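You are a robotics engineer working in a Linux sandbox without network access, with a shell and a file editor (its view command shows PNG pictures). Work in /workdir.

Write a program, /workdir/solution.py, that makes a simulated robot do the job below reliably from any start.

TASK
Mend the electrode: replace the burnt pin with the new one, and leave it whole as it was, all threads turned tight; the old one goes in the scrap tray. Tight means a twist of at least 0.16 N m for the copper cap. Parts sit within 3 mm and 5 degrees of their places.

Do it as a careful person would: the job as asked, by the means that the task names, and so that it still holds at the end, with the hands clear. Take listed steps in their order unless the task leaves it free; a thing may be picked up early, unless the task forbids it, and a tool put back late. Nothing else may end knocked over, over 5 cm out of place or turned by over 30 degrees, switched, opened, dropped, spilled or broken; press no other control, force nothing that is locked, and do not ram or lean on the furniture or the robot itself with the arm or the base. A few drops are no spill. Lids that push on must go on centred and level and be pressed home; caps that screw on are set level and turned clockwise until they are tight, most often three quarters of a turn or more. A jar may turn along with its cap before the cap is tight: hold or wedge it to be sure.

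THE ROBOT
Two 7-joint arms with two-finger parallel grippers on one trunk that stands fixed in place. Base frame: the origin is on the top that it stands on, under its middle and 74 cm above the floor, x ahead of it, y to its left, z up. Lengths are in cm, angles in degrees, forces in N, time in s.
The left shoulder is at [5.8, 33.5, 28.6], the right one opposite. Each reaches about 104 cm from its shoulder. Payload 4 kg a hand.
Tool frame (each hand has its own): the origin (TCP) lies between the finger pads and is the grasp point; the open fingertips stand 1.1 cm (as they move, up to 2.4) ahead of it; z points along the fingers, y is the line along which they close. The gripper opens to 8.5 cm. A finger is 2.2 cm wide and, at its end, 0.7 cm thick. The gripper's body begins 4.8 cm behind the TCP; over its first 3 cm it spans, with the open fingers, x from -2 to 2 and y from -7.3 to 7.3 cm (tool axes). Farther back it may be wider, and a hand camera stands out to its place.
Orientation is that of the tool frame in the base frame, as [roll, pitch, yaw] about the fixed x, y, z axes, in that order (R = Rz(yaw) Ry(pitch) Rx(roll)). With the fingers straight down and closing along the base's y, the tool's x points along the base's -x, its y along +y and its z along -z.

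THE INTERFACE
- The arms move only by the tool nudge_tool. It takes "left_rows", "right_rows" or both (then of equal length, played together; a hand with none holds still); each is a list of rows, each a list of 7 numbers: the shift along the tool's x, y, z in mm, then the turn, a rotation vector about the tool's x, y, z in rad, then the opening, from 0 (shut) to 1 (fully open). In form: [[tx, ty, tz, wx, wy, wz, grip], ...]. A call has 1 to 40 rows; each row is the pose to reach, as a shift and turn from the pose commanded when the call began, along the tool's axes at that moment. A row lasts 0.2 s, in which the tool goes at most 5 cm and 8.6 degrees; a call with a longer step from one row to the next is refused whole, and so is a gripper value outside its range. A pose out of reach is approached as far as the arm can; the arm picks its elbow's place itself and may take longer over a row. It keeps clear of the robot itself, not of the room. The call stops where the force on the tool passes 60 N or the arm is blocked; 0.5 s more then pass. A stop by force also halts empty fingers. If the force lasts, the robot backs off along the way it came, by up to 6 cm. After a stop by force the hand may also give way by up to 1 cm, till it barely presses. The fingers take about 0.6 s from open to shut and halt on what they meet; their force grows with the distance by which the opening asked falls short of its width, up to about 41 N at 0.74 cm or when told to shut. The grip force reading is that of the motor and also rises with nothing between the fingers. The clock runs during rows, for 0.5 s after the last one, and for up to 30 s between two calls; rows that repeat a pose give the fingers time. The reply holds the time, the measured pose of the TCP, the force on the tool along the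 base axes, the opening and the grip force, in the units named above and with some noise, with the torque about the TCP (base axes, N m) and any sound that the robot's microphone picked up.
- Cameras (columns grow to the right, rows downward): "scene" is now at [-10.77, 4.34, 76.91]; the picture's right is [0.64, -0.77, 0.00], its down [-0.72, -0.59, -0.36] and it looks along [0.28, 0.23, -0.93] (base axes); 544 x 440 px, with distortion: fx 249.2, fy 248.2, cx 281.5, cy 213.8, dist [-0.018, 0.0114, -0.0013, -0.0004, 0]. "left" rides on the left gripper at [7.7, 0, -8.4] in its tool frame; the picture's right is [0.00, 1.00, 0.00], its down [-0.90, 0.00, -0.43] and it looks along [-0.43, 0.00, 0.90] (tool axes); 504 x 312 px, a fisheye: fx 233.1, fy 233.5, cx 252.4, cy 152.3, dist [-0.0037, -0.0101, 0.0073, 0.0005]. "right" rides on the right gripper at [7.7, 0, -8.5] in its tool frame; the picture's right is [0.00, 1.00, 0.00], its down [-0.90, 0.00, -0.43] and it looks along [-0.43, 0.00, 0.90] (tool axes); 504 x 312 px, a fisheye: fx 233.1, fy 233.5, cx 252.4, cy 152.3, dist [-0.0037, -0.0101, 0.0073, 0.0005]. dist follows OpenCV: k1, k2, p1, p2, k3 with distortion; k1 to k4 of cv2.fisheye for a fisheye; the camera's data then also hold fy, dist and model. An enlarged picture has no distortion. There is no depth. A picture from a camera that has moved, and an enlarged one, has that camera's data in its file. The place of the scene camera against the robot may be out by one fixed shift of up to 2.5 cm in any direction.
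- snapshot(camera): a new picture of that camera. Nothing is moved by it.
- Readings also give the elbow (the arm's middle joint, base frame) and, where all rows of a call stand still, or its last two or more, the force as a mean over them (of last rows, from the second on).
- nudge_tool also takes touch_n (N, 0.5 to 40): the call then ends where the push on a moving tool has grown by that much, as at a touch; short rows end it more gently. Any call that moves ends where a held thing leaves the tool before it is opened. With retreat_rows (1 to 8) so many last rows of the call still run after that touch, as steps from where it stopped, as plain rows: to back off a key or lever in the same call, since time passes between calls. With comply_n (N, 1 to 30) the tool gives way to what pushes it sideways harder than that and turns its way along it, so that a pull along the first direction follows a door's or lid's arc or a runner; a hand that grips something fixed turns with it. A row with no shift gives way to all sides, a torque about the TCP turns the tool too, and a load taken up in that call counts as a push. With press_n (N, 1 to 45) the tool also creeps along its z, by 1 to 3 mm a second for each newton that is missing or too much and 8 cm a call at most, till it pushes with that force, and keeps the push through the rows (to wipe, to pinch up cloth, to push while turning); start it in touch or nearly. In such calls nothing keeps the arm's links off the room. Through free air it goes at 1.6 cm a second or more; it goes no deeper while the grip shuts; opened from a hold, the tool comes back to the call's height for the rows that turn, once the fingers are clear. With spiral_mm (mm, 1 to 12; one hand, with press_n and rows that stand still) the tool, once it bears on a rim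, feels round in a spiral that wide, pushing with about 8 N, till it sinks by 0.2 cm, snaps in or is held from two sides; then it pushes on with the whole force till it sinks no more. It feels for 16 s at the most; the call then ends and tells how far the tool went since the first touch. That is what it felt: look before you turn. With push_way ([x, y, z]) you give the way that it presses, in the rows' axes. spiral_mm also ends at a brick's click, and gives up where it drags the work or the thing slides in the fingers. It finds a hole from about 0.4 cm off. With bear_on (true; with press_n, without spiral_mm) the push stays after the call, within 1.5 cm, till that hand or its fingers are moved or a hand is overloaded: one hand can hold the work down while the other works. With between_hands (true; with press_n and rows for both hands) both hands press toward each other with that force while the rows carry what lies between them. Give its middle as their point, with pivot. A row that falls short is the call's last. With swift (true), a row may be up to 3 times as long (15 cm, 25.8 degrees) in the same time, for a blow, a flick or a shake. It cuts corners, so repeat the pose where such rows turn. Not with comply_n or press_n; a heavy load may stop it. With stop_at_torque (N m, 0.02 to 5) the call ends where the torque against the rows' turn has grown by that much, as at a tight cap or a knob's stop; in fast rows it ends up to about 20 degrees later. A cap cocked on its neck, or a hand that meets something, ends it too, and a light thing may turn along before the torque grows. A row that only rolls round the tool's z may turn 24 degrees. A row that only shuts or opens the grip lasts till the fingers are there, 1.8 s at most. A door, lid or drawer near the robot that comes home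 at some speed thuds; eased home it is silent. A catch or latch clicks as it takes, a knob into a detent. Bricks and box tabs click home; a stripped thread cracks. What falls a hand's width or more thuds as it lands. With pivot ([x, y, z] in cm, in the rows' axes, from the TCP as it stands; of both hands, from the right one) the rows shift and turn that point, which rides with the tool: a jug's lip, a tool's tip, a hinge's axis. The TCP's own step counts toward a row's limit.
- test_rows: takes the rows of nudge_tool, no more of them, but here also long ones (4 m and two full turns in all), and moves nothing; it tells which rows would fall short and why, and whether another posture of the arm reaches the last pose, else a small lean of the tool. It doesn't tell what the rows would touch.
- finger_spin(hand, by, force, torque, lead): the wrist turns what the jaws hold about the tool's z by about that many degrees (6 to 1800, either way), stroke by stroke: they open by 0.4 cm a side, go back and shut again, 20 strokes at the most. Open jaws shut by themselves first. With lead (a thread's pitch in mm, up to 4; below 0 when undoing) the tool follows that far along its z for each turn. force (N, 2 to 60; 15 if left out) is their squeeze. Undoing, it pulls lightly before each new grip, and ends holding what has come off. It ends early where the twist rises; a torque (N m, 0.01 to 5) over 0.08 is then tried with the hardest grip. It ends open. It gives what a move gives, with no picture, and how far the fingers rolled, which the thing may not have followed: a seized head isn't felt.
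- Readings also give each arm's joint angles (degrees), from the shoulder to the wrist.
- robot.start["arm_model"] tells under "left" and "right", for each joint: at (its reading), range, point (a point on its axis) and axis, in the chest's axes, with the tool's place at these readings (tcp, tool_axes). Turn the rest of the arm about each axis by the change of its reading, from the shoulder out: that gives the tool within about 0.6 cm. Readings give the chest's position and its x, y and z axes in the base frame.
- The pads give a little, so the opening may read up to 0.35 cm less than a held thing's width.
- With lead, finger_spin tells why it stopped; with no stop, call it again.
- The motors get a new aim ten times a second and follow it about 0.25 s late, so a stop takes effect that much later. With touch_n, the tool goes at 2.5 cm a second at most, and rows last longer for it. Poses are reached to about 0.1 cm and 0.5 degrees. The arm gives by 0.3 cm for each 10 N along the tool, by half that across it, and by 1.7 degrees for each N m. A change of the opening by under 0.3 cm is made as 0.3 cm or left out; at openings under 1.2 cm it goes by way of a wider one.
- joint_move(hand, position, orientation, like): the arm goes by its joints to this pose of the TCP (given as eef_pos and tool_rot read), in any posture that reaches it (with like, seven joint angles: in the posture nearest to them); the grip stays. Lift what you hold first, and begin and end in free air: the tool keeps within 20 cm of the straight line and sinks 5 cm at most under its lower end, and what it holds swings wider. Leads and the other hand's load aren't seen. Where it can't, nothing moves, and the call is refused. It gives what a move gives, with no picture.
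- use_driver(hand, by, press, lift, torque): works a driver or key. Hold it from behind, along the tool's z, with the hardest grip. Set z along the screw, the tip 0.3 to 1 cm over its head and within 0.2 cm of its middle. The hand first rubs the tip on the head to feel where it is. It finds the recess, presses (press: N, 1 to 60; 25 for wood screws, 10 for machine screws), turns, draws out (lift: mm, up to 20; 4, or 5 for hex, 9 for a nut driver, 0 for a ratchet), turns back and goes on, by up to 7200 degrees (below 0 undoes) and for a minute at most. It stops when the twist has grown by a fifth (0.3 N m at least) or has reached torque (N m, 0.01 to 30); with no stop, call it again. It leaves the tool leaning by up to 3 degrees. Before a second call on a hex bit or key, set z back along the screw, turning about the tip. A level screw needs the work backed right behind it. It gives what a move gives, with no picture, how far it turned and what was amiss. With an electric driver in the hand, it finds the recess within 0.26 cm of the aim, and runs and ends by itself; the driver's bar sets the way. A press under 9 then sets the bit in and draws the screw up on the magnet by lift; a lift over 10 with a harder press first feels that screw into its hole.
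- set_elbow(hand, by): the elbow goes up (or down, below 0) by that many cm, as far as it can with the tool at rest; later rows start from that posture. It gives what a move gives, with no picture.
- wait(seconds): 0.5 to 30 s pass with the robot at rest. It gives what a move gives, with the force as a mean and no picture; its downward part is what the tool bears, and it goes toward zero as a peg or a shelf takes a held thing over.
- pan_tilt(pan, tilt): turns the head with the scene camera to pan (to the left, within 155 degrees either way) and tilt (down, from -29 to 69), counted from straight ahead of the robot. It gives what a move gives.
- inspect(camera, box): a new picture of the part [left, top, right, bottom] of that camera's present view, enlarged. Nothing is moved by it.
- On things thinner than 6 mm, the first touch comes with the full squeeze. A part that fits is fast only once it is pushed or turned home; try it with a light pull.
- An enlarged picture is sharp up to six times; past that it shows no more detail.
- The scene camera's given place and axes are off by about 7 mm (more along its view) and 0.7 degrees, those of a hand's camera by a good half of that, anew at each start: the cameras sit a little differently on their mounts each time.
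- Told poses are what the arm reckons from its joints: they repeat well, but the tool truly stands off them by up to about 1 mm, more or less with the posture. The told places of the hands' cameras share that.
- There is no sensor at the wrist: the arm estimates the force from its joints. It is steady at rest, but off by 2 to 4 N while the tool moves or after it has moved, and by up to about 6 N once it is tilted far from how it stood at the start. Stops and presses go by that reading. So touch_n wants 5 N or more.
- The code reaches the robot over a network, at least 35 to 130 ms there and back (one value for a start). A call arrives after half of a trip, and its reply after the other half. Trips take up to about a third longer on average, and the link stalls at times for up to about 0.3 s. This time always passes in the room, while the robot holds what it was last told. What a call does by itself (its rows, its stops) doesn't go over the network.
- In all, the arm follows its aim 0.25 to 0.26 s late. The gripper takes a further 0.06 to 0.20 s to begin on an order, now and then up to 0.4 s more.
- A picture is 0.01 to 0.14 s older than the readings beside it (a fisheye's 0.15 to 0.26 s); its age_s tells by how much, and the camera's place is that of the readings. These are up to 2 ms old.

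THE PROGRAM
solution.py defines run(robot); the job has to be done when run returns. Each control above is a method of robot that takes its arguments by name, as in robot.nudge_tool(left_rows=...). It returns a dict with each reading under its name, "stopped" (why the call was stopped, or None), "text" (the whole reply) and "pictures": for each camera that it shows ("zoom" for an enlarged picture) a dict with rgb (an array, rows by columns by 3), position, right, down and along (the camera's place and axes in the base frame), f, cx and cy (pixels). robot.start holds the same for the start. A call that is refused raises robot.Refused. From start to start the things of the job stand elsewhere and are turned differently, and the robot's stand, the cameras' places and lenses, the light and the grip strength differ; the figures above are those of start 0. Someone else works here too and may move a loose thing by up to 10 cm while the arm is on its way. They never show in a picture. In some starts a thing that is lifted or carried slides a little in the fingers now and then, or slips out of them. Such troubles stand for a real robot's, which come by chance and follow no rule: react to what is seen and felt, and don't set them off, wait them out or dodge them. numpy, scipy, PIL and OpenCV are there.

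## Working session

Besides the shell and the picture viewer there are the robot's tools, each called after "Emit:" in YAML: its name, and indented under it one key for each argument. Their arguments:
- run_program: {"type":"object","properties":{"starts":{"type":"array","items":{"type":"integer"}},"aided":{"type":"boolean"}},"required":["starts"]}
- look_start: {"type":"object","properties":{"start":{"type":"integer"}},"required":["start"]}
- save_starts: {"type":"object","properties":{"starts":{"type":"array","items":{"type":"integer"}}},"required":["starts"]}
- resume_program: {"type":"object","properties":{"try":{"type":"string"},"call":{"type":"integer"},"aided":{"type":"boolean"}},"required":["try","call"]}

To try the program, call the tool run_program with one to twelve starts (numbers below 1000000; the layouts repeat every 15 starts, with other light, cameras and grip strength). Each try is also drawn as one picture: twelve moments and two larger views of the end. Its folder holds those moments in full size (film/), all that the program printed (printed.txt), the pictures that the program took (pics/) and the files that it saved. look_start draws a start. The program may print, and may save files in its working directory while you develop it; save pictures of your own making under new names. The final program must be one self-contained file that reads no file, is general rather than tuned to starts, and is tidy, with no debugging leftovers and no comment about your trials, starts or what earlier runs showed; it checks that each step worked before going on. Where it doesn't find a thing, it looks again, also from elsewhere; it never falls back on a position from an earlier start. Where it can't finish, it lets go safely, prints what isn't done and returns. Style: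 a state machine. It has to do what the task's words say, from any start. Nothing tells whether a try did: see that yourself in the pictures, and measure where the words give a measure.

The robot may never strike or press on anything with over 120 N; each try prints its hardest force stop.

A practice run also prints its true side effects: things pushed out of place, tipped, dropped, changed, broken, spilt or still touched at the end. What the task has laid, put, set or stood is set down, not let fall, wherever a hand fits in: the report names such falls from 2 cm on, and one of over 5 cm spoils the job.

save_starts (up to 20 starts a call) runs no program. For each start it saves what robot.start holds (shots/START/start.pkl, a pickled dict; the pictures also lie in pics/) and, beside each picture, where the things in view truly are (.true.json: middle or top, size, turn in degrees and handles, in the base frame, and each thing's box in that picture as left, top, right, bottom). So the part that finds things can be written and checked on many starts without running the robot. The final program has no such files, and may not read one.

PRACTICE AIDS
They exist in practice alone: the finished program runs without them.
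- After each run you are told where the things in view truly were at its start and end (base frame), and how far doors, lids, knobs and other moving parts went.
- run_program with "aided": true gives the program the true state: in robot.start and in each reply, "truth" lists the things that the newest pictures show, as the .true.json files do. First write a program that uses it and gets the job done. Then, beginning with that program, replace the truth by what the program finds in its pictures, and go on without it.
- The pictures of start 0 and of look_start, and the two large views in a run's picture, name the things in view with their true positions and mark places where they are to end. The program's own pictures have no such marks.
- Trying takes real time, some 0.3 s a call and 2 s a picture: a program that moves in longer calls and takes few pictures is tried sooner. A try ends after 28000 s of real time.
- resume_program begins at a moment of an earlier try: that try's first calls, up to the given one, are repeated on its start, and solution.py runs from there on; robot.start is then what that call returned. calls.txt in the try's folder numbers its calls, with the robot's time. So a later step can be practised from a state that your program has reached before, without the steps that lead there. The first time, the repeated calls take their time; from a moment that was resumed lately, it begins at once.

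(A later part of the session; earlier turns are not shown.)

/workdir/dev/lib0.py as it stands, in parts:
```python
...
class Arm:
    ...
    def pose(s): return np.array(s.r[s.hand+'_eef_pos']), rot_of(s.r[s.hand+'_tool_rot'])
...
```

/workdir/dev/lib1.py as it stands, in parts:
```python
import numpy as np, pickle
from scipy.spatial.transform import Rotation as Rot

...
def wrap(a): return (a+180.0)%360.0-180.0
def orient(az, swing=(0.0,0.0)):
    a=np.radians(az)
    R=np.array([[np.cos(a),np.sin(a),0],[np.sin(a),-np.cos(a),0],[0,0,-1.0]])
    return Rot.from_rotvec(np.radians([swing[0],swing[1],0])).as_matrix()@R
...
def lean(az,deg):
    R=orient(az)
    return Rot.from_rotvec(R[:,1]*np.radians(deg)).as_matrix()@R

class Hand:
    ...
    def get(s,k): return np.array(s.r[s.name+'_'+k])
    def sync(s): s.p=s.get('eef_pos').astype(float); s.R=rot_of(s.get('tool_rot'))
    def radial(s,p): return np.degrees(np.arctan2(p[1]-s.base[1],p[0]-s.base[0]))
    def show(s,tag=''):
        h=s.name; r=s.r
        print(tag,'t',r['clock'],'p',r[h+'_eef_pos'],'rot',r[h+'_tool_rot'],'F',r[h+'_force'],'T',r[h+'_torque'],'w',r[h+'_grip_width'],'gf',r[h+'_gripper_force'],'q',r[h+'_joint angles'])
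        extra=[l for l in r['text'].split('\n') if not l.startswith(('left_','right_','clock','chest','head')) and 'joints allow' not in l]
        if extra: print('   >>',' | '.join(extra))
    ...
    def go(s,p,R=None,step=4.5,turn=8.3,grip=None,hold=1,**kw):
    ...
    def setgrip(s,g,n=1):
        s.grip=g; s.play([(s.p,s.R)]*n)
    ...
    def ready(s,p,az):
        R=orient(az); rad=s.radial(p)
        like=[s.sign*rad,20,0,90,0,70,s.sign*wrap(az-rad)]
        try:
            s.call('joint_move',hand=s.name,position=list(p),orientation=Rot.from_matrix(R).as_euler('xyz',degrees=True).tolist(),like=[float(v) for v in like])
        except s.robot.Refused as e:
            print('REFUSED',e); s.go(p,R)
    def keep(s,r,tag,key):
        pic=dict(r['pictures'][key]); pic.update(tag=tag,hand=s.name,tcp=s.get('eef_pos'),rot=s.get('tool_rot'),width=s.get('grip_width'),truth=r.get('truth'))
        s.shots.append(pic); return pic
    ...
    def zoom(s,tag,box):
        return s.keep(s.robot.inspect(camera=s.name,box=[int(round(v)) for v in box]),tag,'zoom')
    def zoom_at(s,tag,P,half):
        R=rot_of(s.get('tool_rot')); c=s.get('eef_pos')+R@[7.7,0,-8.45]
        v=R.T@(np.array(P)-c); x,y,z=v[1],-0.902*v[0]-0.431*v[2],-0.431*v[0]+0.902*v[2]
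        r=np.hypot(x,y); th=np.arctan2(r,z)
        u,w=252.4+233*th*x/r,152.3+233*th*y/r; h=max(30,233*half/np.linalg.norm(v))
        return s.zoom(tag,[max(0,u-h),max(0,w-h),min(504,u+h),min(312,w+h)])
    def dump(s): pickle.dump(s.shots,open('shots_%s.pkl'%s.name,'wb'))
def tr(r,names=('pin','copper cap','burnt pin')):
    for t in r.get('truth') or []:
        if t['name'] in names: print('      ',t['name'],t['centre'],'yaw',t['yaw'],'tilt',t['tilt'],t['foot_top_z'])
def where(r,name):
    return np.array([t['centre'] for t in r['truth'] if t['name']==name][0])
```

View /tmp/m.png

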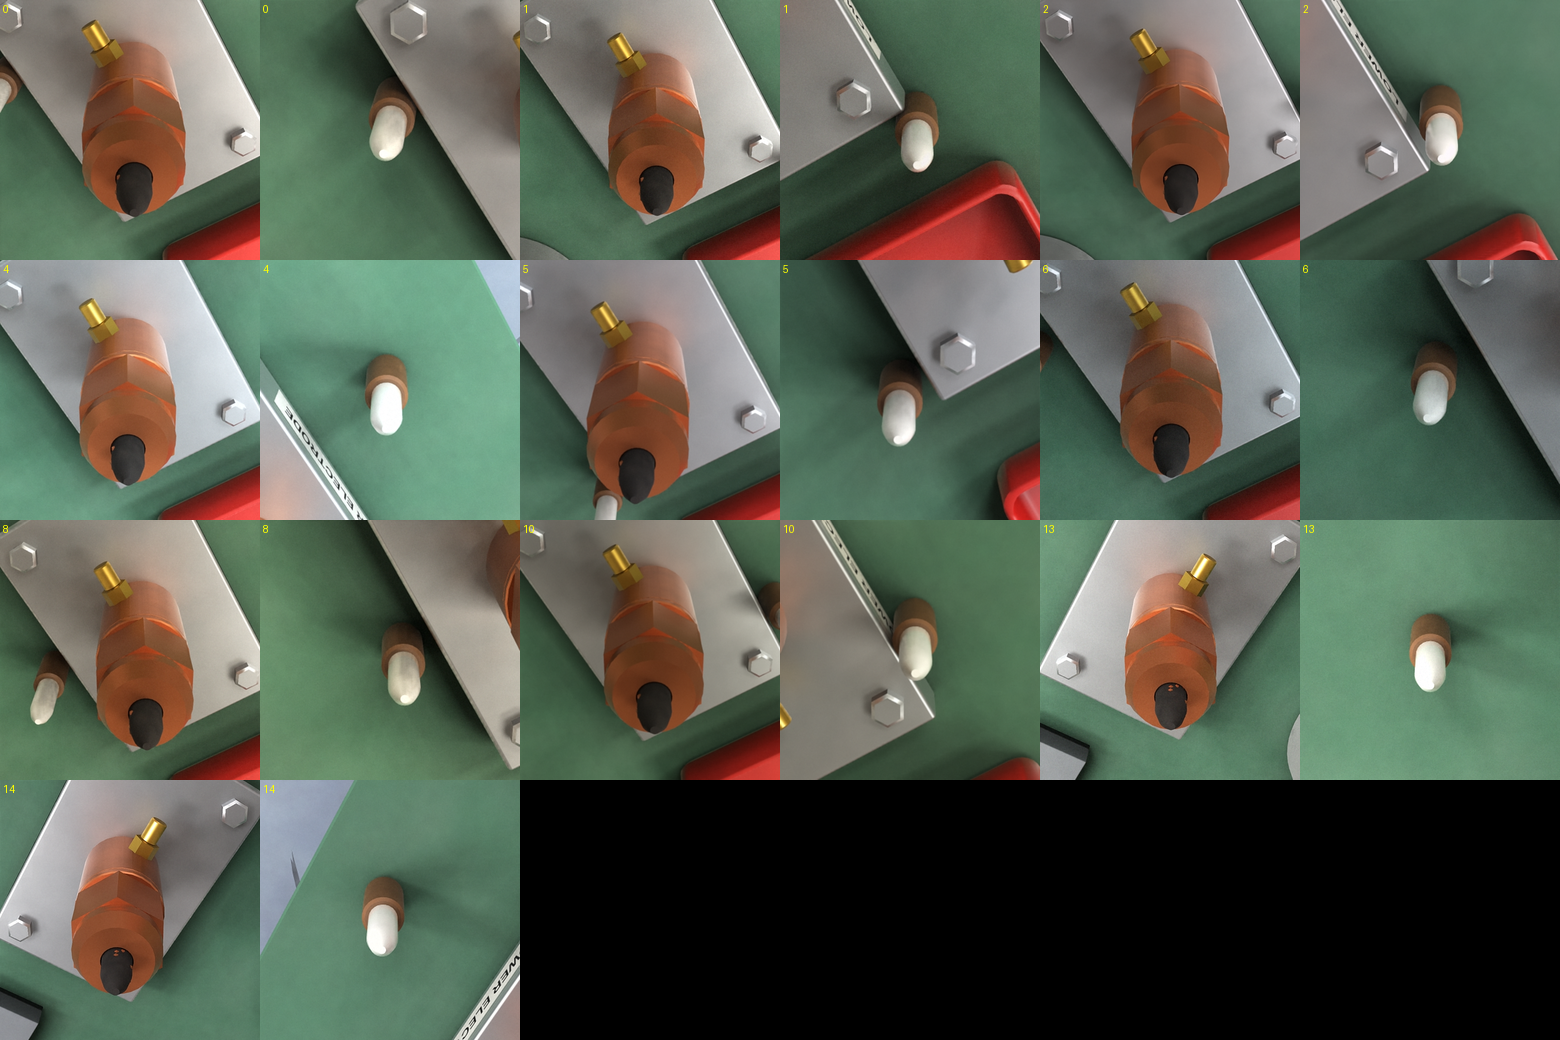

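```bash
cd /workdir; python3 - <<'EOF'
s=open('dev/lib1.py').read()
s=s.replace("import numpy as np, pickle\n","import numpy as np, pickle, builtins\n_log=open('log.txt','w')\ndef print(*a):\n    builtins.print(*a,file=_log,flush=True)\n")
open('dev/lib1.py','w').write(s)
EOF
cat > dev/aided1.py <<'EOF'

def tipz(w): return 2.4-1.3*(w/8.5)**2
def hand_points(w):
    t=tipz(w); pts=[]
    def box(x0,x1,y0,y1,z0,z1,d=1.0):
        g=np.meshgrid(*[np.linspace(a,b,int(np.ceil(abs(b-a)/d))+1) for a,b in((x0,x1),(y0,y1),(z0,z1))]); p=np.stack(g,-1).reshape(-1,3)
        pts.append(p); pts.append(p*[1,-1,1])
    box(-1.1,1.1,w/2,w/2+.7,t-1,t,.7); box(-1.1,1.1,w/2,w/2+1.6,t-3.7,t-1.2); box(-2,2,w/2+.3,w/2+2.4,-4.8,t-3.7)
    box(-2,2,0,6.2+w/8,-9,-5,1.5); box(-5.5,4,0,4,-17,-8.5,2); box(6.3,10,0,1.5,-11.5,-7.8,1.5); box(4,7.7,0,5,-17,-14,2)
    return np.vstack(pts)
def dbox(p,c,half):
    q=np.abs(p-c)-half; return np.linalg.norm(np.maximum(q,0),axis=1)+np.minimum(q.max(1),0)
def dcyl(p,c,r,h):
    q=np.stack([np.hypot(p[:,0]-c[0],p[:,1]-c[1])-r,p[:,2]-h],1); return np.linalg.norm(np.maximum(q,0),axis=1)+np.minimum(q.max(1),0)
def clear(A,p,az,w,E,top,others):
    P=hand_points(w)@orient(az).T+p
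    d=[dcyl(P,E,1.7,top).min(),dbox(P,[E[0],E[1],4.3],[.6,3.8,.6]).min(),dcyl(P,[6,33],5,80).min()-1,dcyl(P,[6,-33],5,80).min()-1,dcyl(P,[0,0],5,12).min()-1,dbox(P,[0,0,9],[7.5,3,2.5]).min()-1,dcyl(P,[-2,0],3,80).min()-1]
    d+=[dcyl(P,o,r,h).min() for o,r,h in others]
    return min(d)
def best_az(A,p,w,E,top,others,cands=None,pref=None):
    rad=A.radial(p); out=[]
    for az in (cands if cands is not None else range(-180,180,10)):
        rel=wrap(az-rad)
        if abs(rel)>140: continue
        out.append((min(clear(A,np.array(p),az,w,E,top,others),2.0)-abs(wrap(az-(30*A.sign if pref is None else pref)))/300,az))
    out.sort(reverse=True); print('az',out[:3]); return out[0][1]
def settle(A,p,R=None):
    A.go(p,R,step=1.5,hold=2)
    e=np.array(p)-A.get('eef_pos')
    if np.abs(e).max()>0.04:
        A.p=A.p-e; A.go(p,R,hold=2)
def look(A,tag,P=None,half=4.5):
    r=A.robot.snapshot(camera=A.name) if P is None else None
    if r: A.keep(r,tag,A.name); tru=r
    else: tru=dict(truth=A.zoom_at(tag,P,half)['truth'])
    print('LOOK',tag,'tcp',A.get('eef_pos')); tr(tru); return tru
def inhand(A,tag):
    pic=A.zoom(tag,[190,150,314,274]); print('LOOK',tag,'tcp',A.get('eef_pos')); tr(pic); return pic
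def rollposes(A,p,R,deg):
    n=int(np.ceil(abs(deg)/20)); return [(p,R@Rot.from_rotvec([0,0,np.radians(deg*k/n)]).as_matrix()) for k in range(1,n+1)]
def playg(A,items,**kw):
    rows=[[*(A.R.T@(p-A.p)*10).tolist(),*Rot.from_matrix(A.R.T@R).as_rotvec().tolist(),g] for p,R,g in items]
    A.r=A.robot.nudge_tool(**{A.name+'_rows':rows},**kw); A.show('pg'); A.p,A.R,A.grip=items[-1]
    if A.r['stopped'] or 'out of reach' in A.r['text'] or 'press_n' in kw: A.sync(); return False
    return True
UP=np.array([0,0,1.0])
def run(robot):
    L=Hand(robot,'left'); Rr=Hand(robot,'right')
    try: job(robot,L,Rr)
    finally: L.dump(); Rr.dump()
def job(robot,L,Rr):
    E=where(robot.start,'copper cap')*[1,1,0]; P=where(robot.start,'pin')
    A,B=(Rr,L) if E[1]>5 else (L,Rr)
    B.ready([30,-62*B.sign,34],-40*B.sign)
    A.ready([28,-5*A.sign,28],0)
    a0=0 if A is Rr else -120
    A.go(E+UP*17,orient(a0),grip=0.55); look(A,'e',E+UP*8)
    z=9.45
    settle(A,E+UP*z)
    for k in range(16):
        p=A.p; R=A.R
        A.setgrip(0.0,3); f0=A.get('force')[2]; z0=A.get('eef_pos')[2]
        ps=rollposes(A,p,R,-120); R1=ps[-1][1]
        playg(A,[(q,S,0.0) for q,S in ps]+[(p+UP*.3,R1,0.0)]*3)
        print('pull',k,round(A.get('force')[2]-f0,1),round(A.get('eef_pos')[2]-z0,2))
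        if A.get('force')[2]-f0>-4.5: break
        p=p+UP*.05
        playg(A,[(p,R1,0.0),(p,R1,0.52)]+[(q,S,0.52) for q,S in rollposes(A,p,R1,120)])
    A.go(E+UP*17.5,step=0.7); inhand(A,'capheld')
    spot=np.array([E[0]+8.5,E[1]+(7 if P[1]<E[1] else -8),0]) if E[0]<17 else np.array([9,12,0.])
    az=best_az(A,spot+UP*2.8,4.5,E,11.9,[(P,.7,5.6)])
    A.go(spot+UP*17.5,orient(az),step=3); inhand(A,'capheld')
    A.go(spot+UP*4.5,step=2.5); inhand(A,'capheld')
    A.go(spot+UP*2.0,step=0.2,hold=0,touch_n=5)
    A.setgrip(0.55); A.go(spot+UP*17.5,grip=0.55); look(A,'capdown',spot+UP*1.7,4)
    A.go(E+UP*17,orient(0),grip=0.3); look(A,'bare',E+UP*8); settle(A,E+UP*11.45); A.setgrip(0.0); inhand(A,'oldgrip')
    A.go(E+UP*15,step=0.7); inhand(A,'oldheld')
    r=look(A,'full'); T=where(r,'scrap tray')*[1,1,0]
    A.go(T+[2,0,13],orient(180),step=3); inhand(A,'oldheld')
    A.go(T+[2,0,9],lean(180,40),step=3); inhand(A,'oldheld')
    A.go(T+[2,0,5.2],step=1); A.setgrip(0.3,2); look(A,'laid')
    A.go(T+[5,0,14]); A.go(T+[2,0,18],orient(90*A.sign))
    r=look(A,'full')
    try: P=where(r,'pin')
    except IndexError: pass
    if np.linalg.norm(P[:2]-A.base)<25: return
    az=best_az(A,P*[1,1,0]+UP*5.15,2.6,E,7.8,[(spot,1.7,3.5)])
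    A.go(P*[1,1,0]+UP*16,orient(az),grip=0.3); r=look(A,'pin',P,4); P=where(r,'pin')*[1,1,0]
    settle(A,P+UP*5.15); A.setgrip(0.0); inhand(A,'newgrip')
    A.go(P+UP*15,step=2); inhand(A,'newheld')
    A.go(E+UP*15,step=3); pic=inhand(A,'newheld')
    c=where(pic,'pin'); off=A.get('eef_pos')-(c-UP*2.8); print('off',off)
    settle(A,E+UP*8.2+off*[0,0,1])
    A.go(E+UP*6.0+off*[0,0,1],step=0.2,hold=0,touch_n=7); inhand(A,'inserted')
    A.setgrip(0.3); A.go(E+UP*17.5); look(A,'seated',E+UP*8)
    az=best_az(A,spot+UP*2.8,4.5,E,11.9,[])
    A.go(spot+UP*17.5,orient(az),grip=0.6); r=look(A,'cap',spot+UP*1.7,4)
    t=[t for t in r['truth'] if t['name']=='copper cap'][0]; C=np.array(t['centre'])*[1,1,0]
    az=best_az(A,C+UP*2.8,4.5,E,11.9,[],cands=[t['yaw']-90+60*k for k in range(6)])
    A.go(C+UP*17.5,orient(az)); settle(A,C+UP*2.75); A.setgrip(0.0); inhand(A,'capgrip')
    A.go(C+UP*17,step=2); inhand(A,'capheld')
    A.go(E+UP*17,orient(a0+120),step=3); pic=inhand(A,'capheld')
    c=where(pic,'copper cap'); off=A.get('eef_pos')-(c-UP*1.75); print('off',off)
    settle(A,E+UP*12.6+off*[0,0,1])
    A.go(E+UP*6.7+off*[0,0,1],step=0.3,hold=0,touch_n=7); inhand(A,'capon')
    A.setgrip(0.0,3)
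    p=E+UP*A.p[2]
    for k in range(14):
        R=A.R
        ok=playg(A,[(p-UP*.12,R,0.0)]+[(q,S,0.0) for q,S in rollposes(A,p-UP*.12,R,120)],stop_at_torque=0.3)
        inhand(A,'screw')
        if not ok: break
        p=p-UP*.05; R1=A.R
        playg(A,[(p,R1,0.0),(p,R1,0.52)]+[(q,S,0.52) for q,S in rollposes(A,p,R1,-120)]+[(p,R,0.0)]*3)
    A.setgrip(0.0,4)
    A.setgrip(0.6); A.go(E+UP*20); look(A,'end',E+UP*8)
EOF
cat dev/lib1.py dev/aided1.py > solution.py
```

```text
(no output)
```

Emit:
run_program:
  starts: [0]
  aided: true

```text
start 0: the program ran to its end; ended at 106 s after 76 calls; force stops 2, the hardest at 90 N; side effects: none; picture: runs/012_start0/film.png
truly, at the start (base frame, cm): pin middle [14.7, 25.6, 2.8], turned -63.0 degrees; copper cap middle [19.5, 23.0, 8.5], turned 90.0 degrees; burnt pin middle [19.5, 23.0, 9.1], turned 90.0 degrees; scrap top [20.5, 7.0, 0.4], turned 90.0 degrees; scrap tray middle [20.5, 7.0, 1.4], turned 90.0 degrees; pin stand middle [21.5, 38.0, 0.8], turned 90.0 degrees
truly, at the end (base frame, cm): pin middle [10.1, 28.9, 0.7], turned -54.0 degrees; copper cap middle [19.5, 23.0, 8.6], turned -49.0 degrees; burnt pin middle [19.5, 23.0, 9.1], turned 125.0 degrees; scrap top [20.5, 7.0, 0.4], turned 90.0 degrees; pin stand middle [21.5, 38.0, 0.8], turned 90.0 degrees; scrap tray middle [20.5, 7.0, 1.4], turned 90.0 degrees; electrode leaflet middle [-10.2, 28.2, 13.3], turned 89.0 degrees
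```

```bash
cd /workdir; sed 's/ q \[.*//' runs/012_start0/log.txt | cut -c1-200 | head -60
```

```text
joint_move t 7.9 p [30.03, 61.98, 33.99] rot [-180.0, 0.0, 40.0] F [-0.5, -0.8, -0.5] T [0.14, -0.08, 0.01] w 8.51 gf 0.0
joint_move t 17.8 p [28.03, -5.02, 28.01] rot [-179.8, -0.1, 0.2] F [0.9, 0.9, -1.2] T [0.13, 0.26, 0.02] w 8.51 gf 0.0
go t 20.1 p [19.51, 23.04, 16.91] rot [179.6, 0.1, -0.3] F [-0.4, 1.1, -1.4] T [0.05, 0.07, -0.04] w 4.72 gf 0.1
LOOK e tcp [19.51 23.04 16.91]
       pin [14.7, 25.6, 2.8] yaw -63.0 tilt 0 [0.0, 5.6]
       copper cap [19.5, 23.0, 8.5] yaw 90.0 tilt 0 [6.7, 10.2]
       burnt pin [19.5, 23.0, 9.1] yaw 90.0 tilt 0 [6.3, 11.9]
go t 22.3 p [19.55, 22.99, 9.33] rot [179.7, 0.1, -0.3] F [0.2, 0.7, -0.9] T [0.03, 0.11, 0.04] w 4.72 gf 0.1
go t 23.4 p [19.46, 23.03, 9.48] rot [179.7, 0.1, -0.3] F [0.7, 0.1, -0.6] T [0.15, 0.25, 0.09] w 4.72 gf 0.0
go t 25.0 p [19.46, 23.0, 9.46] rot [179.6, 0.1, -0.3] F [0.6, 0.1, -0.6] T [0.15, 0.17, 0.09] w 3.01 gf 40.8
pg t 27.9 p [19.63, 22.88, 9.52] rot [179.9, 0.3, 120.3] F [1.8, -1.4, -3.2] T [-0.06, -0.15, -0.09] w 3.01 gf 40.8
pull 0 -2.6 0.06
go t 30.4 p [19.33, 23.42, 15.94] rot [178.9, -0.8, 120.3] F [0.4, -0.1, -0.2] T [0.21, 0.26, -0.01] w 0.0 gf 32.3
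   >> stopped in row 10 (right hand): the held thing left the tool; the commanded pose is now the measured one
LOOK capheld tcp [19.33 23.42 15.94]
       pin [14.7, 25.6, 2.8] yaw -63.0 tilt 0 [0.0, 5.6]
       copper cap [19.5, 23.0, 8.5] yaw -150.0 tilt 0 [6.8, 10.3]
       burnt pin [19.5, 23.0, 9.1] yaw 90.0 tilt 0 [6.3, 11.9]
az [(1.9, 60), (1.8666666666666667, 70), (1.8333333333333333, 80)]
go t 32.8 p [9.0, 12.01, 17.49] rot [180.0, 0.0, 59.7] F [1.5, 1.7, 0.0] T [-0.05, 0.33, 0.01] w 0.0 gf 33.2
LOOK capheld tcp [ 9.   12.01 17.49]
       pin [14.7, 25.6, 2.8] yaw -63.0 tilt 0 [0.0, 5.6]
       copper cap [19.5, 23.0, 8.5] yaw -150.0 tilt 0 [6.8, 10.3]
       burnt pin [19.5, 23.0, 9.1] yaw 90.0 tilt 0 [6.3, 11.9]
go t 34.9 p [8.89, 11.97, 4.51] rot [180.0, 0.1, 59.8] F [0.4, -0.1, -0.6] T [0.11, 0.09, 0.0] w 0.0 gf 32.0
LOOK capheld tcp [ 8.89 11.97  4.51]
       pin [14.7, 25.6, 2.8] yaw -63.0 tilt 0 [0.0, 5.6]
       copper cap [19.5, 23.0, 8.5] yaw -150.0 tilt 0 [6.8, 10.3]
       burnt pin [19.5, 23.0, 9.1] yaw 90.0 tilt 0 [6.3, 11.9]
go t 38.2 p [8.93, 11.97, 2.41] rot [180.0, 0.1, 59.8] F [0.3, 0.2, 0.8] T [0.11, 0.2, 0.02] w 0.0 gf 33.0
   >> stopped in row 13 (right hand): the force on the tool changed by as much as was asked; the commanded pose now lies on the row's line, as far along as the tool got
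go t 39.3 p [8.95, 11.99, 2.41] rot [-179.9, 0.1, 59.8] F [0.5, 0.1, 0.7] T [0.1, 0.18, -0.02] w 4.72 gf 0.1
go t 40.9 p [8.98, 11.97, 17.49] rot [-179.9, 0.0, 59.8] F [0.1, 0.8, -1.1] T [-0.04, 0.16, -0.08] w 4.72 gf 0.0
LOOK capdown tcp [ 8.98 11.97 17.49]
       pin [14.7, 25.6, 2.8] yaw -63.0 tilt 0 [0.0, 5.6]
       copper cap [19.5, 23.0, 8.5] yaw -150.0 tilt 0 [6.8, 10.3]
       burnt pin [19.5, 23.0, 9.1] yaw 90.0 tilt 0 [6.3, 11.9]
go t 43.2 p [19.54, 23.05, 16.9] rot [-179.9, 0.2, 0.1] F [0.5, 0.5, -0.8] T [0.1, 0.14, -0.06] w 2.53 gf 0.0
LOOK bare tcp [19.54 23.05 16.9 ]
       pin [14.7, 25.6, 2.8] yaw -63.0 tilt 0 [0.0, 5.6]
       copper cap [19.5, 23.0, 8.5] yaw -150.0 tilt 0 [6.8, 10.3]
       burnt pin [19.5, 23.0, 9.1] yaw 90.0 tilt 0 [6.3, 11.9]
go t 45.0 p [19.54, 23.08, 12.55] rot [-179.9, 0.1, 0.2] F [-0.8, -3.9, 16.7] T [-0.31, 0.13, 0.07] w 2.64 gf 3.1
go t 46.2 p [19.54, 23.04, 12.4] rot [180.0, 0.0, 0.2] F [-0.5, -9.1, 31.8] T [-0.63, 0.23, 0.09] w 2.72 gf 7.4
go t 47.1 p [19.55, 23.05, 12.79] rot [-179.7, -0.4, 0.2] F [-0.2, -8.6, 17.6] T [0.78, 0.12, 0.02] w 1.09 gf 10.3
LOOK oldgrip tcp [19.55 23.05 12.79]
       pin [14.7, 25.6, 2.8] yaw -63.0 tilt 0 [0.0, 5.6]
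       copper cap [19.5, 23.0, 8.5] yaw -152.0 tilt 0 [6.8, 10.3]
       burnt pin [19.5, 23.1, 9.1] yaw 90.0 tilt 1 [6.3, 11.9]
go t 49.1 p [19.53, 22.93, 12.9] rot [179.9, 0.1, 0.2] F [1.4, 7.1, -16.7] T [0.21, 0.03, 0.05] w 0.96 gf 40.8
LOOK oldheld tcp [19.53 22.93 12.9 ]
       pin [14.7, 25.6, 2.8] yaw -63.0 tilt 0 [0.0, 5.6]
       copper cap [19.5, 23.0, 8.5] yaw -152.0 tilt 0 [6.8, 10.3]
       burnt pin [19.5, 23.0, 9.3] yaw 90.0 tilt 0 [6.5, 12.1]
LOOK full tcp [19.53 22.93 12.9 ]
       pin [14.7, 25.6, 2.8] yaw -63.0 tilt 0 [0.0, 5.6]
       copper cap [19.5, 23.0, 8.5] yaw -152.0 tilt 0 [6.8, 10.3]
       burnt pin [19.5, 23.0, 9.3] yaw 90.0 tilt 0 [6.5, 12.1]
go t 51.8 p [20.79, 15.92, 13.03] rot [-180.0, -0.2, 79.9] F [0.2, 0.8, -0.5] T [0.09, 0.17, -0.07] w 0.0 gf 29.7
   >> stopped in row 10 (right hand): the held thing left the tool; the commanded pose is now the measured one
```

```bash
cd /workdir; python3 - <<'EOF'
s=open('dev/aided1.py').read()
s=s.replace("[(p+UP*.3,R1,0.0)]*3)","[(p+UP*.4,R1,0.0)]*3)")
s=s.replace("if A.get('force')[2]-f0>-4.5: break","if A.get('eef_pos')[2]-z0>0.3: break")
s=s.replace("def inhand(A,tag):\n","def inhand(A,tag):\n    if A.get('grip_width')<0.3: look(A,'LOST'); builtins.print('LOST at',tag); raise SystemExit\n")
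s=s.replace("    try: job(robot,L,Rr)\n","    try: job(robot,L,Rr)\n    except SystemExit: pass\n")
open('dev/aided1.py','w').write(s)
EOF
cat dev/lib1.py dev/aided1.py > solution.py; cat > dev/lg.sh <<'EOF'
#!/bin/bash
sed 's/ q \[.*//; s/; the commanded pose.*//; s/rot \[[^]]*, \([^],]*\)\]/az \1/' /workdir/runs/$1/log.txt | cut -c1-170
EOF
chmod +x dev/lg.sh
```

```text
(no output)
```

Emit:
run_program:
  starts: [0]
  aided: true

```text
start 0: the program ran to its end; ended at 146 s after 85 calls; force stops 0; side effects: none; picture: runs/013_start0/film.png
truly, at the start (base frame, cm): pin middle [14.7, 25.6, 2.8], turned -63.0 degrees; copper cap middle [19.5, 23.0, 8.5], turned 90.0 degrees; burnt pin middle [19.5, 23.0, 9.1], turned 90.0 degrees; scrap top [20.5, 7.0, 0.4], turned 90.0 degrees; scrap tray middle [20.5, 7.0, 1.4], turned 90.0 degrees; pin stand middle [21.5, 38.0, 0.8], turned 90.0 degrees
truly, at the end (base frame, cm): pin middle [19.5, 23.0, 9.1], turned -63.0 degrees; copper cap middle [3.7, 19.0, 1.8], turned 22.0 degrees; burnt pin middle [22.3, 7.2, 1.1], turned -88.0 degrees; scrap top [20.5, 7.0, 0.4], turned 90.0 degrees; scrap tray middle [20.5, 7.0, 1.4], turned 90.0 degrees; electrode leaflet middle [-10.2, 28.2, 13.3], turned 89.0 degrees; pin stand middle [21.5, 38.0, 0.8], turned 90.0 degrees
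LOST at capgrip
```

```bash
cd /workdir; dev/lg.sh 013_start0 | grep -v "^pg" | awk '/^LOOK/{tag=$2} {if($0 ~ /^       /){ if(($1=="copper" && tag ~ /cap/)||($1=="burnt" && tag ~ /old|laid/)||($1=="pin" && tag ~ /new|ins|seat|pin/)) print} else print}' | tail -n +8 | cut -c1-130
```

```text
pull 0 -7.7 0.04
go t 32.1 p [19.51, 23.0, 9.55] az -0.3 F [1.3, 0.4, 0.0] T [0.04, 0.35, 0.05] w 3.01 gf 40.6
pull 1 -7.8 0.05
go t 38.8 p [19.49, 23.01, 9.57] az -0.4 F [0.2, -1.6, -0.2] T [0.0, 0.26, -0.05] w 3.01 gf 41.0
pull 2 -5.2 0.07
go t 45.4 p [19.5, 23.01, 9.68] az 0.0 F [0.0, 0.0, 0.9] T [-0.03, 0.08, 0.06] w 3.01 gf 41.0
pull 3 -8.1 0.05
go t 52.1 p [19.52, 23.0, 9.66] az -0.4 F [0.6, -2.5, -0.2] T [0.09, 0.19, -0.02] w 3.01 gf 41.0
pull 4 -11.1 0.07
go t 58.6 p [19.55, 23.02, 9.77] az -0.4 F [-0.2, -1.8, 3.2] T [-0.02, 0.15, -0.13] w 3.01 gf 40.5
pull 5 -11.4 0.05
go t 65.5 p [19.44, 23.0, 9.8] az -0.4 F [-1.4, -0.5, 0.8] T [-0.01, 0.21, -0.05] w 3.01 gf 40.7
pull 6 -6.4 0.04
go t 72.0 p [19.55, 22.97, 9.86] az -0.3 F [1.5, -2.5, -0.8] T [0.23, 0.23, -0.04] w 3.01 gf 40.7
pull 7 -5.4 0.04
go t 78.9 p [19.52, 23.0, 9.86] az -0.4 F [0.4, -2.5, -0.9] T [0.21, 0.26, -0.12] w 3.01 gf 40.5
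pull 8 -1.6 0.37
go t 84.4 p [19.53, 23.04, 17.46] az 119.7 F [0.0, 1.2, -2.6] T [-0.04, 0.12, -0.04] w 3.01 gf 40.7
LOOK capheld tcp [19.53 23.04 17.46]
       copper cap [19.4, 23.1, 16.5] yaw 90.0 tilt 1 [14.7, 18.3]
az [(1.9, 60), (1.8666666666666667, 70), (1.8333333333333333, 80)]
go t 86.8 p [9.0, 12.12, 17.62] az 60.0 F [-0.2, 1.7, -2.8] T [0.01, 0.03, 0.0] w 3.01 gf 40.9
LOOK capheld tcp [ 9.   12.12 17.62]
       copper cap [9.0, 12.2, 16.7] yaw 30.0 tilt 0 [14.9, 18.4]
go t 88.8 p [8.96, 12.02, 4.54] az 60.1 F [0.1, 1.1, -1.6] T [0.06, 0.2, 0.03] w 3.01 gf 40.9
LOOK capheld tcp [ 8.96 12.02  4.54]
       copper cap [8.9, 12.1, 3.6] yaw 30.0 tilt 0 [1.8, 5.3]
go t 91.8 p [8.92, 12.04, 2.72] az 60.1 F [0.2, -0.2, 0.5] T [0.27, 0.17, 0.1] w 3.01 gf 40.5
   >> stopped in row 12 (right hand): the force on the tool changed by as much as was asked
go t 92.8 p [8.92, 12.04, 2.71] az 60.1 F [0.1, 0.1, 0.1] T [0.25, 0.2, 0.09] w 4.64 gf 0.0
go t 94.3 p [9.06, 11.93, 17.52] az 60.1 F [-0.4, 0.2, -1.5] T [0.12, 0.11, 0.02] w 4.64 gf 0.0
LOOK capdown tcp [ 9.06 11.93 17.52]
       copper cap [8.9, 12.1, 1.8] yaw 30.0 tilt 0 [0.0, 3.5]
go t 96.7 p [19.67, 22.93, 16.97] az -0.5 F [0.6, 0.2, -0.4] T [0.14, 0.24, -0.05] w 2.56 gf 0.0
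LOOK bare tcp [19.67 22.93 16.97]
go t 98.5 p [19.66, 22.95, 11.48] az -0.4 F [-0.1, 1.8, -0.5] T [-0.04, 0.03, 0.04] w 2.56 gf 0.0
go t 99.7 p [19.5, 22.96, 11.48] az -0.4 F [0.4, 1.3, 0.0] T [0.07, 0.18, -0.02] w 2.56 gf 0.0
go t 100.8 p [19.46, 23.01, 11.45] az -0.4 F [-0.5, 0.0, 0.8] T [0.19, 0.15, -0.03] w 0.96 gf 41.1
LOOK oldgrip tcp [19.46 23.01 11.45]
       burnt pin [19.5, 23.0, 9.1] yaw 91.0 tilt 1 [6.3, 11.9]
go t 102.8 p [19.46, 22.97, 14.98] az -0.4 F [1.4, 0.3, -1.9] T [0.04, 0.33, -0.01] w 0.96 gf 41.3
LOOK oldheld tcp [19.46 22.97 14.98]
       burnt pin [19.5, 23.0, 12.6] yaw 91.0 tilt 1 [9.8, 15.4]
LOOK full tcp [19.46 22.97 14.98]
go t 107.3 p [22.01, 9.19, 13.3] az 155.1 F [-0.3, -0.1, -0.1] T [0.14, 0.13, 0.04] w 0.96 gf 40.8
go t 108.6 p [22.43, 6.95, 12.96] az 179.6 F [1.2, 0.9, -0.6] T [0.1, 0.27, -0.03] w 0.96 gf 41.1
LOOK oldheld tcp [22.43  6.95 12.96]
       burnt pin [22.2, 7.0, 10.6] yaw -89.0 tilt 1 [7.8, 13.4]
go t 110.4 p [22.38, 6.96, 8.99] az 179.8 F [-1.6, -1.4, -1.3] T [0.53, 0.02, -0.18] w 0.96 gf 40.8
LOOK oldheld tcp [22.38  6.96  8.99]
       burnt pin [20.7, 7.0, 7.3] yaw -89.0 tilt 40 [4.7, 9.9]
go t 112.0 p [22.34, 6.98, 5.14] az 179.8 F [0.2, -1.3, -0.4] T [0.44, -0.04, -0.05] w 0.96 gf 40.8
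go t 113.1 p [22.34, 6.98, 5.15] az 179.8 F [0.3, -1.2, -0.2] T [0.43, -0.03, -0.05] w 2.59 gf 0.0
LOOK laid tcp [22.34  6.98  5.15]
       burnt pin [22.3, 7.2, 1.1] yaw -88.0 tilt 90 [0.4, 1.8]
go t 114.5 p [25.38, 6.93, 14.06] az 179.8 F [0.2, -1.6, -1.9] T [0.49, 0.09, -0.15] w 2.59 gf 0.2
go t 118.5 p [22.36, 6.92, 18.03] az 89.6 F [0.6, 1.5, -1.3] T [0.0, 0.24, 0.04] w 2.59 gf 0.0
LOOK full tcp [22.36  6.92 18.03]
az [(np.float64(-0.3116245119685512), -40), (np.float64(-0.4652797011702628), -30), (np.float64(-0.5049503677419711), -50)]
go t 122.3 p [14.99, 24.78, 16.08] az -34.6 F [0.8, 0.2, -0.9] T [0.11, 0.3, 0.05] w 2.59 gf 0.0
   >> right hand out of reach, approached as far as the arm can: row 16 (row 16: the arm would meet the other arm; short by 0.9 cm
LOOK pin tcp [14.99 24.78 16.08]
       pin [14.7, 25.6, 2.8] yaw -63.0 tilt 0 [0.0, 5.6]
go t 124.9 p [14.72, 25.64, 5.17] az -34.5 F [1.3, -0.3, 0.3] T [0.11, 0.37, 0.03] w 2.59 gf 0.0
go t 126.0 p [14.72, 25.64, 5.18] az -34.5 F [1.6, -0.1, 0.7] T [0.09, 0.39, 0.03] w 0.96 gf 41.0
LOOK newgrip tcp [14.72 25.64  5.18]
       pin [14.7, 25.6, 2.8] yaw -63.0 tilt 0 [0.0, 5.6]
go t 127.5 p [14.7, 25.64, 11.11] az -34.5 F [-0.1, 0.2, -2.9] T [0.16, 0.15, 0.03] w 0.96 gf 40.8
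   >> right hand out of reach, approached as far as the arm can: row 4 (row 4: the arm would meet the other arm; short by 2.0 cm a
LOOK newheld tcp [14.7  25.64 11.11]
       pin [14.7, 25.6, 8.8] yaw -63.0 tilt 0 [6.0, 11.6]
go t 128.8 p [19.5, 22.89, 14.91] az -34.5 F [-0.7, -0.2, -0.7] T [0.26, 0.12, 0.12] w 0.96 gf 40.9
LOOK newheld tcp [19.5  22.89 14.91]
       pin [19.5, 22.9, 12.5] yaw -63.0 tilt 0 [9.7, 15.3]
off [ 0.   -0.01  5.21]
go t 130.2 p [19.52, 22.97, 13.3] az -34.5 F [-0.4, 0.8, -0.9] T [0.17, 0.01, 0.03] w 0.96 gf 40.8
go t 131.4 p [19.49, 22.97, 13.49] az -34.5 F [-0.8, 2.1, -1.7] T [-0.09, 0.01, 0.0] w 0.96 gf 41.4
go t 134.3 p [19.49, 23.02, 11.45] az -34.5 F [-0.3, -1.4, 1.1] T [0.35, 0.11, 0.2] w 0.96 gf 40.5
   >> stopped in row 11 (right hand): the force on the tool changed by as much as was asked
LOOK inserted tcp [19.49 23.02 11.45]
       pin [19.5, 23.0, 9.1] yaw -63.0 tilt 0 [6.3, 11.9]
go t 135.3 p [19.49, 23.02, 11.44] az -34.5 F [-0.2, -1.4, 0.6] T [0.35, 0.11, 0.17] w 2.59 gf 0.0
go t 136.4 p [19.48, 22.94, 17.54] az -34.5 F [0.1, -0.8, -1.3] T [0.34, 0.13, 0.04] w 2.59 gf 0.1
LOOK seated tcp [19.48 22.94 17.54]
       pin [19.5, 23.0, 9.1] yaw -63.0 tilt 0 [6.3, 11.9]
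az [(1.9, 60), (1.8666666666666667, 70), (1.8333333333333333, 80)]
go t 139.6 p [8.95, 11.95, 17.48] az 60.0 F [1.0, 1.3, -0.7] T [0.08, 0.33, -0.03] w 5.09 gf 0.0
LOOK cap tcp [ 8.95 11.95 17.48]
       copper cap [8.9, 12.1, 1.8] yaw 30.0 tilt 0 [0.0, 3.5]
az [(1.9, 60.0), (np.float64(1.2374999999999994), 0.0), (np.float64(1.1354409372415455), 120.0)]
go t 140.6 p [8.87, 12.12, 17.47] az 59.9 F [0.1, 1.3, -0.9] T [0.05, 0.19, 0.02] w 5.09 gf 0.1
go t 143.6 p [8.93, 12.08, 2.7] az 59.9 F [-0.1, 0.3, -0.9] T [0.1, 0.17, -0.01] w 5.09 gf 0.1
go t 144.7 p [8.94, 12.09, 2.79] az 59.9 F [1.0, 0.5, -0.6] T [0.12, 0.27, -0.07] w 5.09 gf 0.1
go t 145.9 p [8.94, 12.08, 2.78] az 59.9 F [1.1, 0.6, -0.6] T [0.11, 0.29, -0.07] w 0.0 gf 32.9
LOOK LOST tcp [ 8.94 12.08  2.78]
```

```bash
cd /workdir; python3 - <<'EOF'
s=open('dev/aided1.py').read()
old=s[s.index("    az=best_az(A,spot+UP*2.8,4.5,E,11.9,[])\n"):s.index("    A.go(C+UP*17,step=2); inhand(A,'capheld')")]
new='''    for k in range(3):
        az=best_az(A,spot+UP*2.8,4.5,E,11.9,[])
        A.go(spot+UP*17.5,orient(az),grip=0.6); r=look(A,'cap')
        t=[t for t in r['truth'] if t['name']=='copper cap'][0]; C=np.array(t['centre'])*[1,1,0]; spot=C
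        az=best_az(A,C+UP*2.8,4.5,E,11.9,[],cands=[t['yaw']-90+60*k for k in range(6)])
        A.go(C+UP*17.5,orient(az)); look(A,'cap17'); A.go(C+UP*12); look(A,'cap12'); A.go(C+UP*7); r=look(A,'cap7')
        if np.linalg.norm(where(r,'copper cap')[:2]-C[:2])>.3: builtins.print('cap moved',C,where(r,'copper cap')); A.go(C+UP*17.5); continue
        settle(A,C+UP*2.75); A.setgrip(0.0)
        if A.get('grip_width')>2: break
        builtins.print('cap moved late'); A.setgrip(0.6); A.go(C+UP*17.5)
    inhand(A,'capgrip')
'''
s=s.replace(old,new)
old=s[s.index("    if np.linalg.norm(P[:2]-A.base)<25: return\n"):s.index("    A.go(P+UP*15,step=2)")]
new='''    for k in range(3):
        if np.linalg.norm(P[:2]-A.base)<25: return
        az=best_az(A,P*[1,1,0]+UP*5.15,2.6,E,7.8,[(spot,1.7,3.5)])
        A.go(P*[1,1,0]+UP*16,orient(az),grip=0.3); r=look(A,'pin'); Q=where(r,'pin')*[1,1,0]
        if np.linalg.norm(Q[:2]-P[:2])>.3: builtins.print('pin moved early',P,Q); P=Q; continue
        P=Q; A.go(P+UP*10); r=look(A,'pin10'); Q=where(r,'pin')*[1,1,0]
        if np.linalg.norm(Q[:2]-P[:2])>.3: builtins.print('pin moved',P,Q); A.go(P+UP*16); P=Q; continue
        settle(A,P+UP*5.15); A.setgrip(0.0)
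        if A.get('grip_width')>.5: break
        builtins.print('pin moved late'); A.setgrip(0.3); A.go(P+UP*16); P=where(look(A,'full'),'pin')
    inhand(A,'newgrip')
'''
s=s.replace(old,new)
s=s.replace("look(A,'LOST'); builtins","A.robot.wait(seconds=2); look(A,'LOST'); builtins")
s=s.replace("        inhand(A,'screw')\n","        if k<2 or not ok: inhand(A,'screw')\n")
open('dev/aided1.py','w').write(s)
EOF
cat dev/lib1.py dev/aided1.py > solution.py
```

```text
(no output)
```

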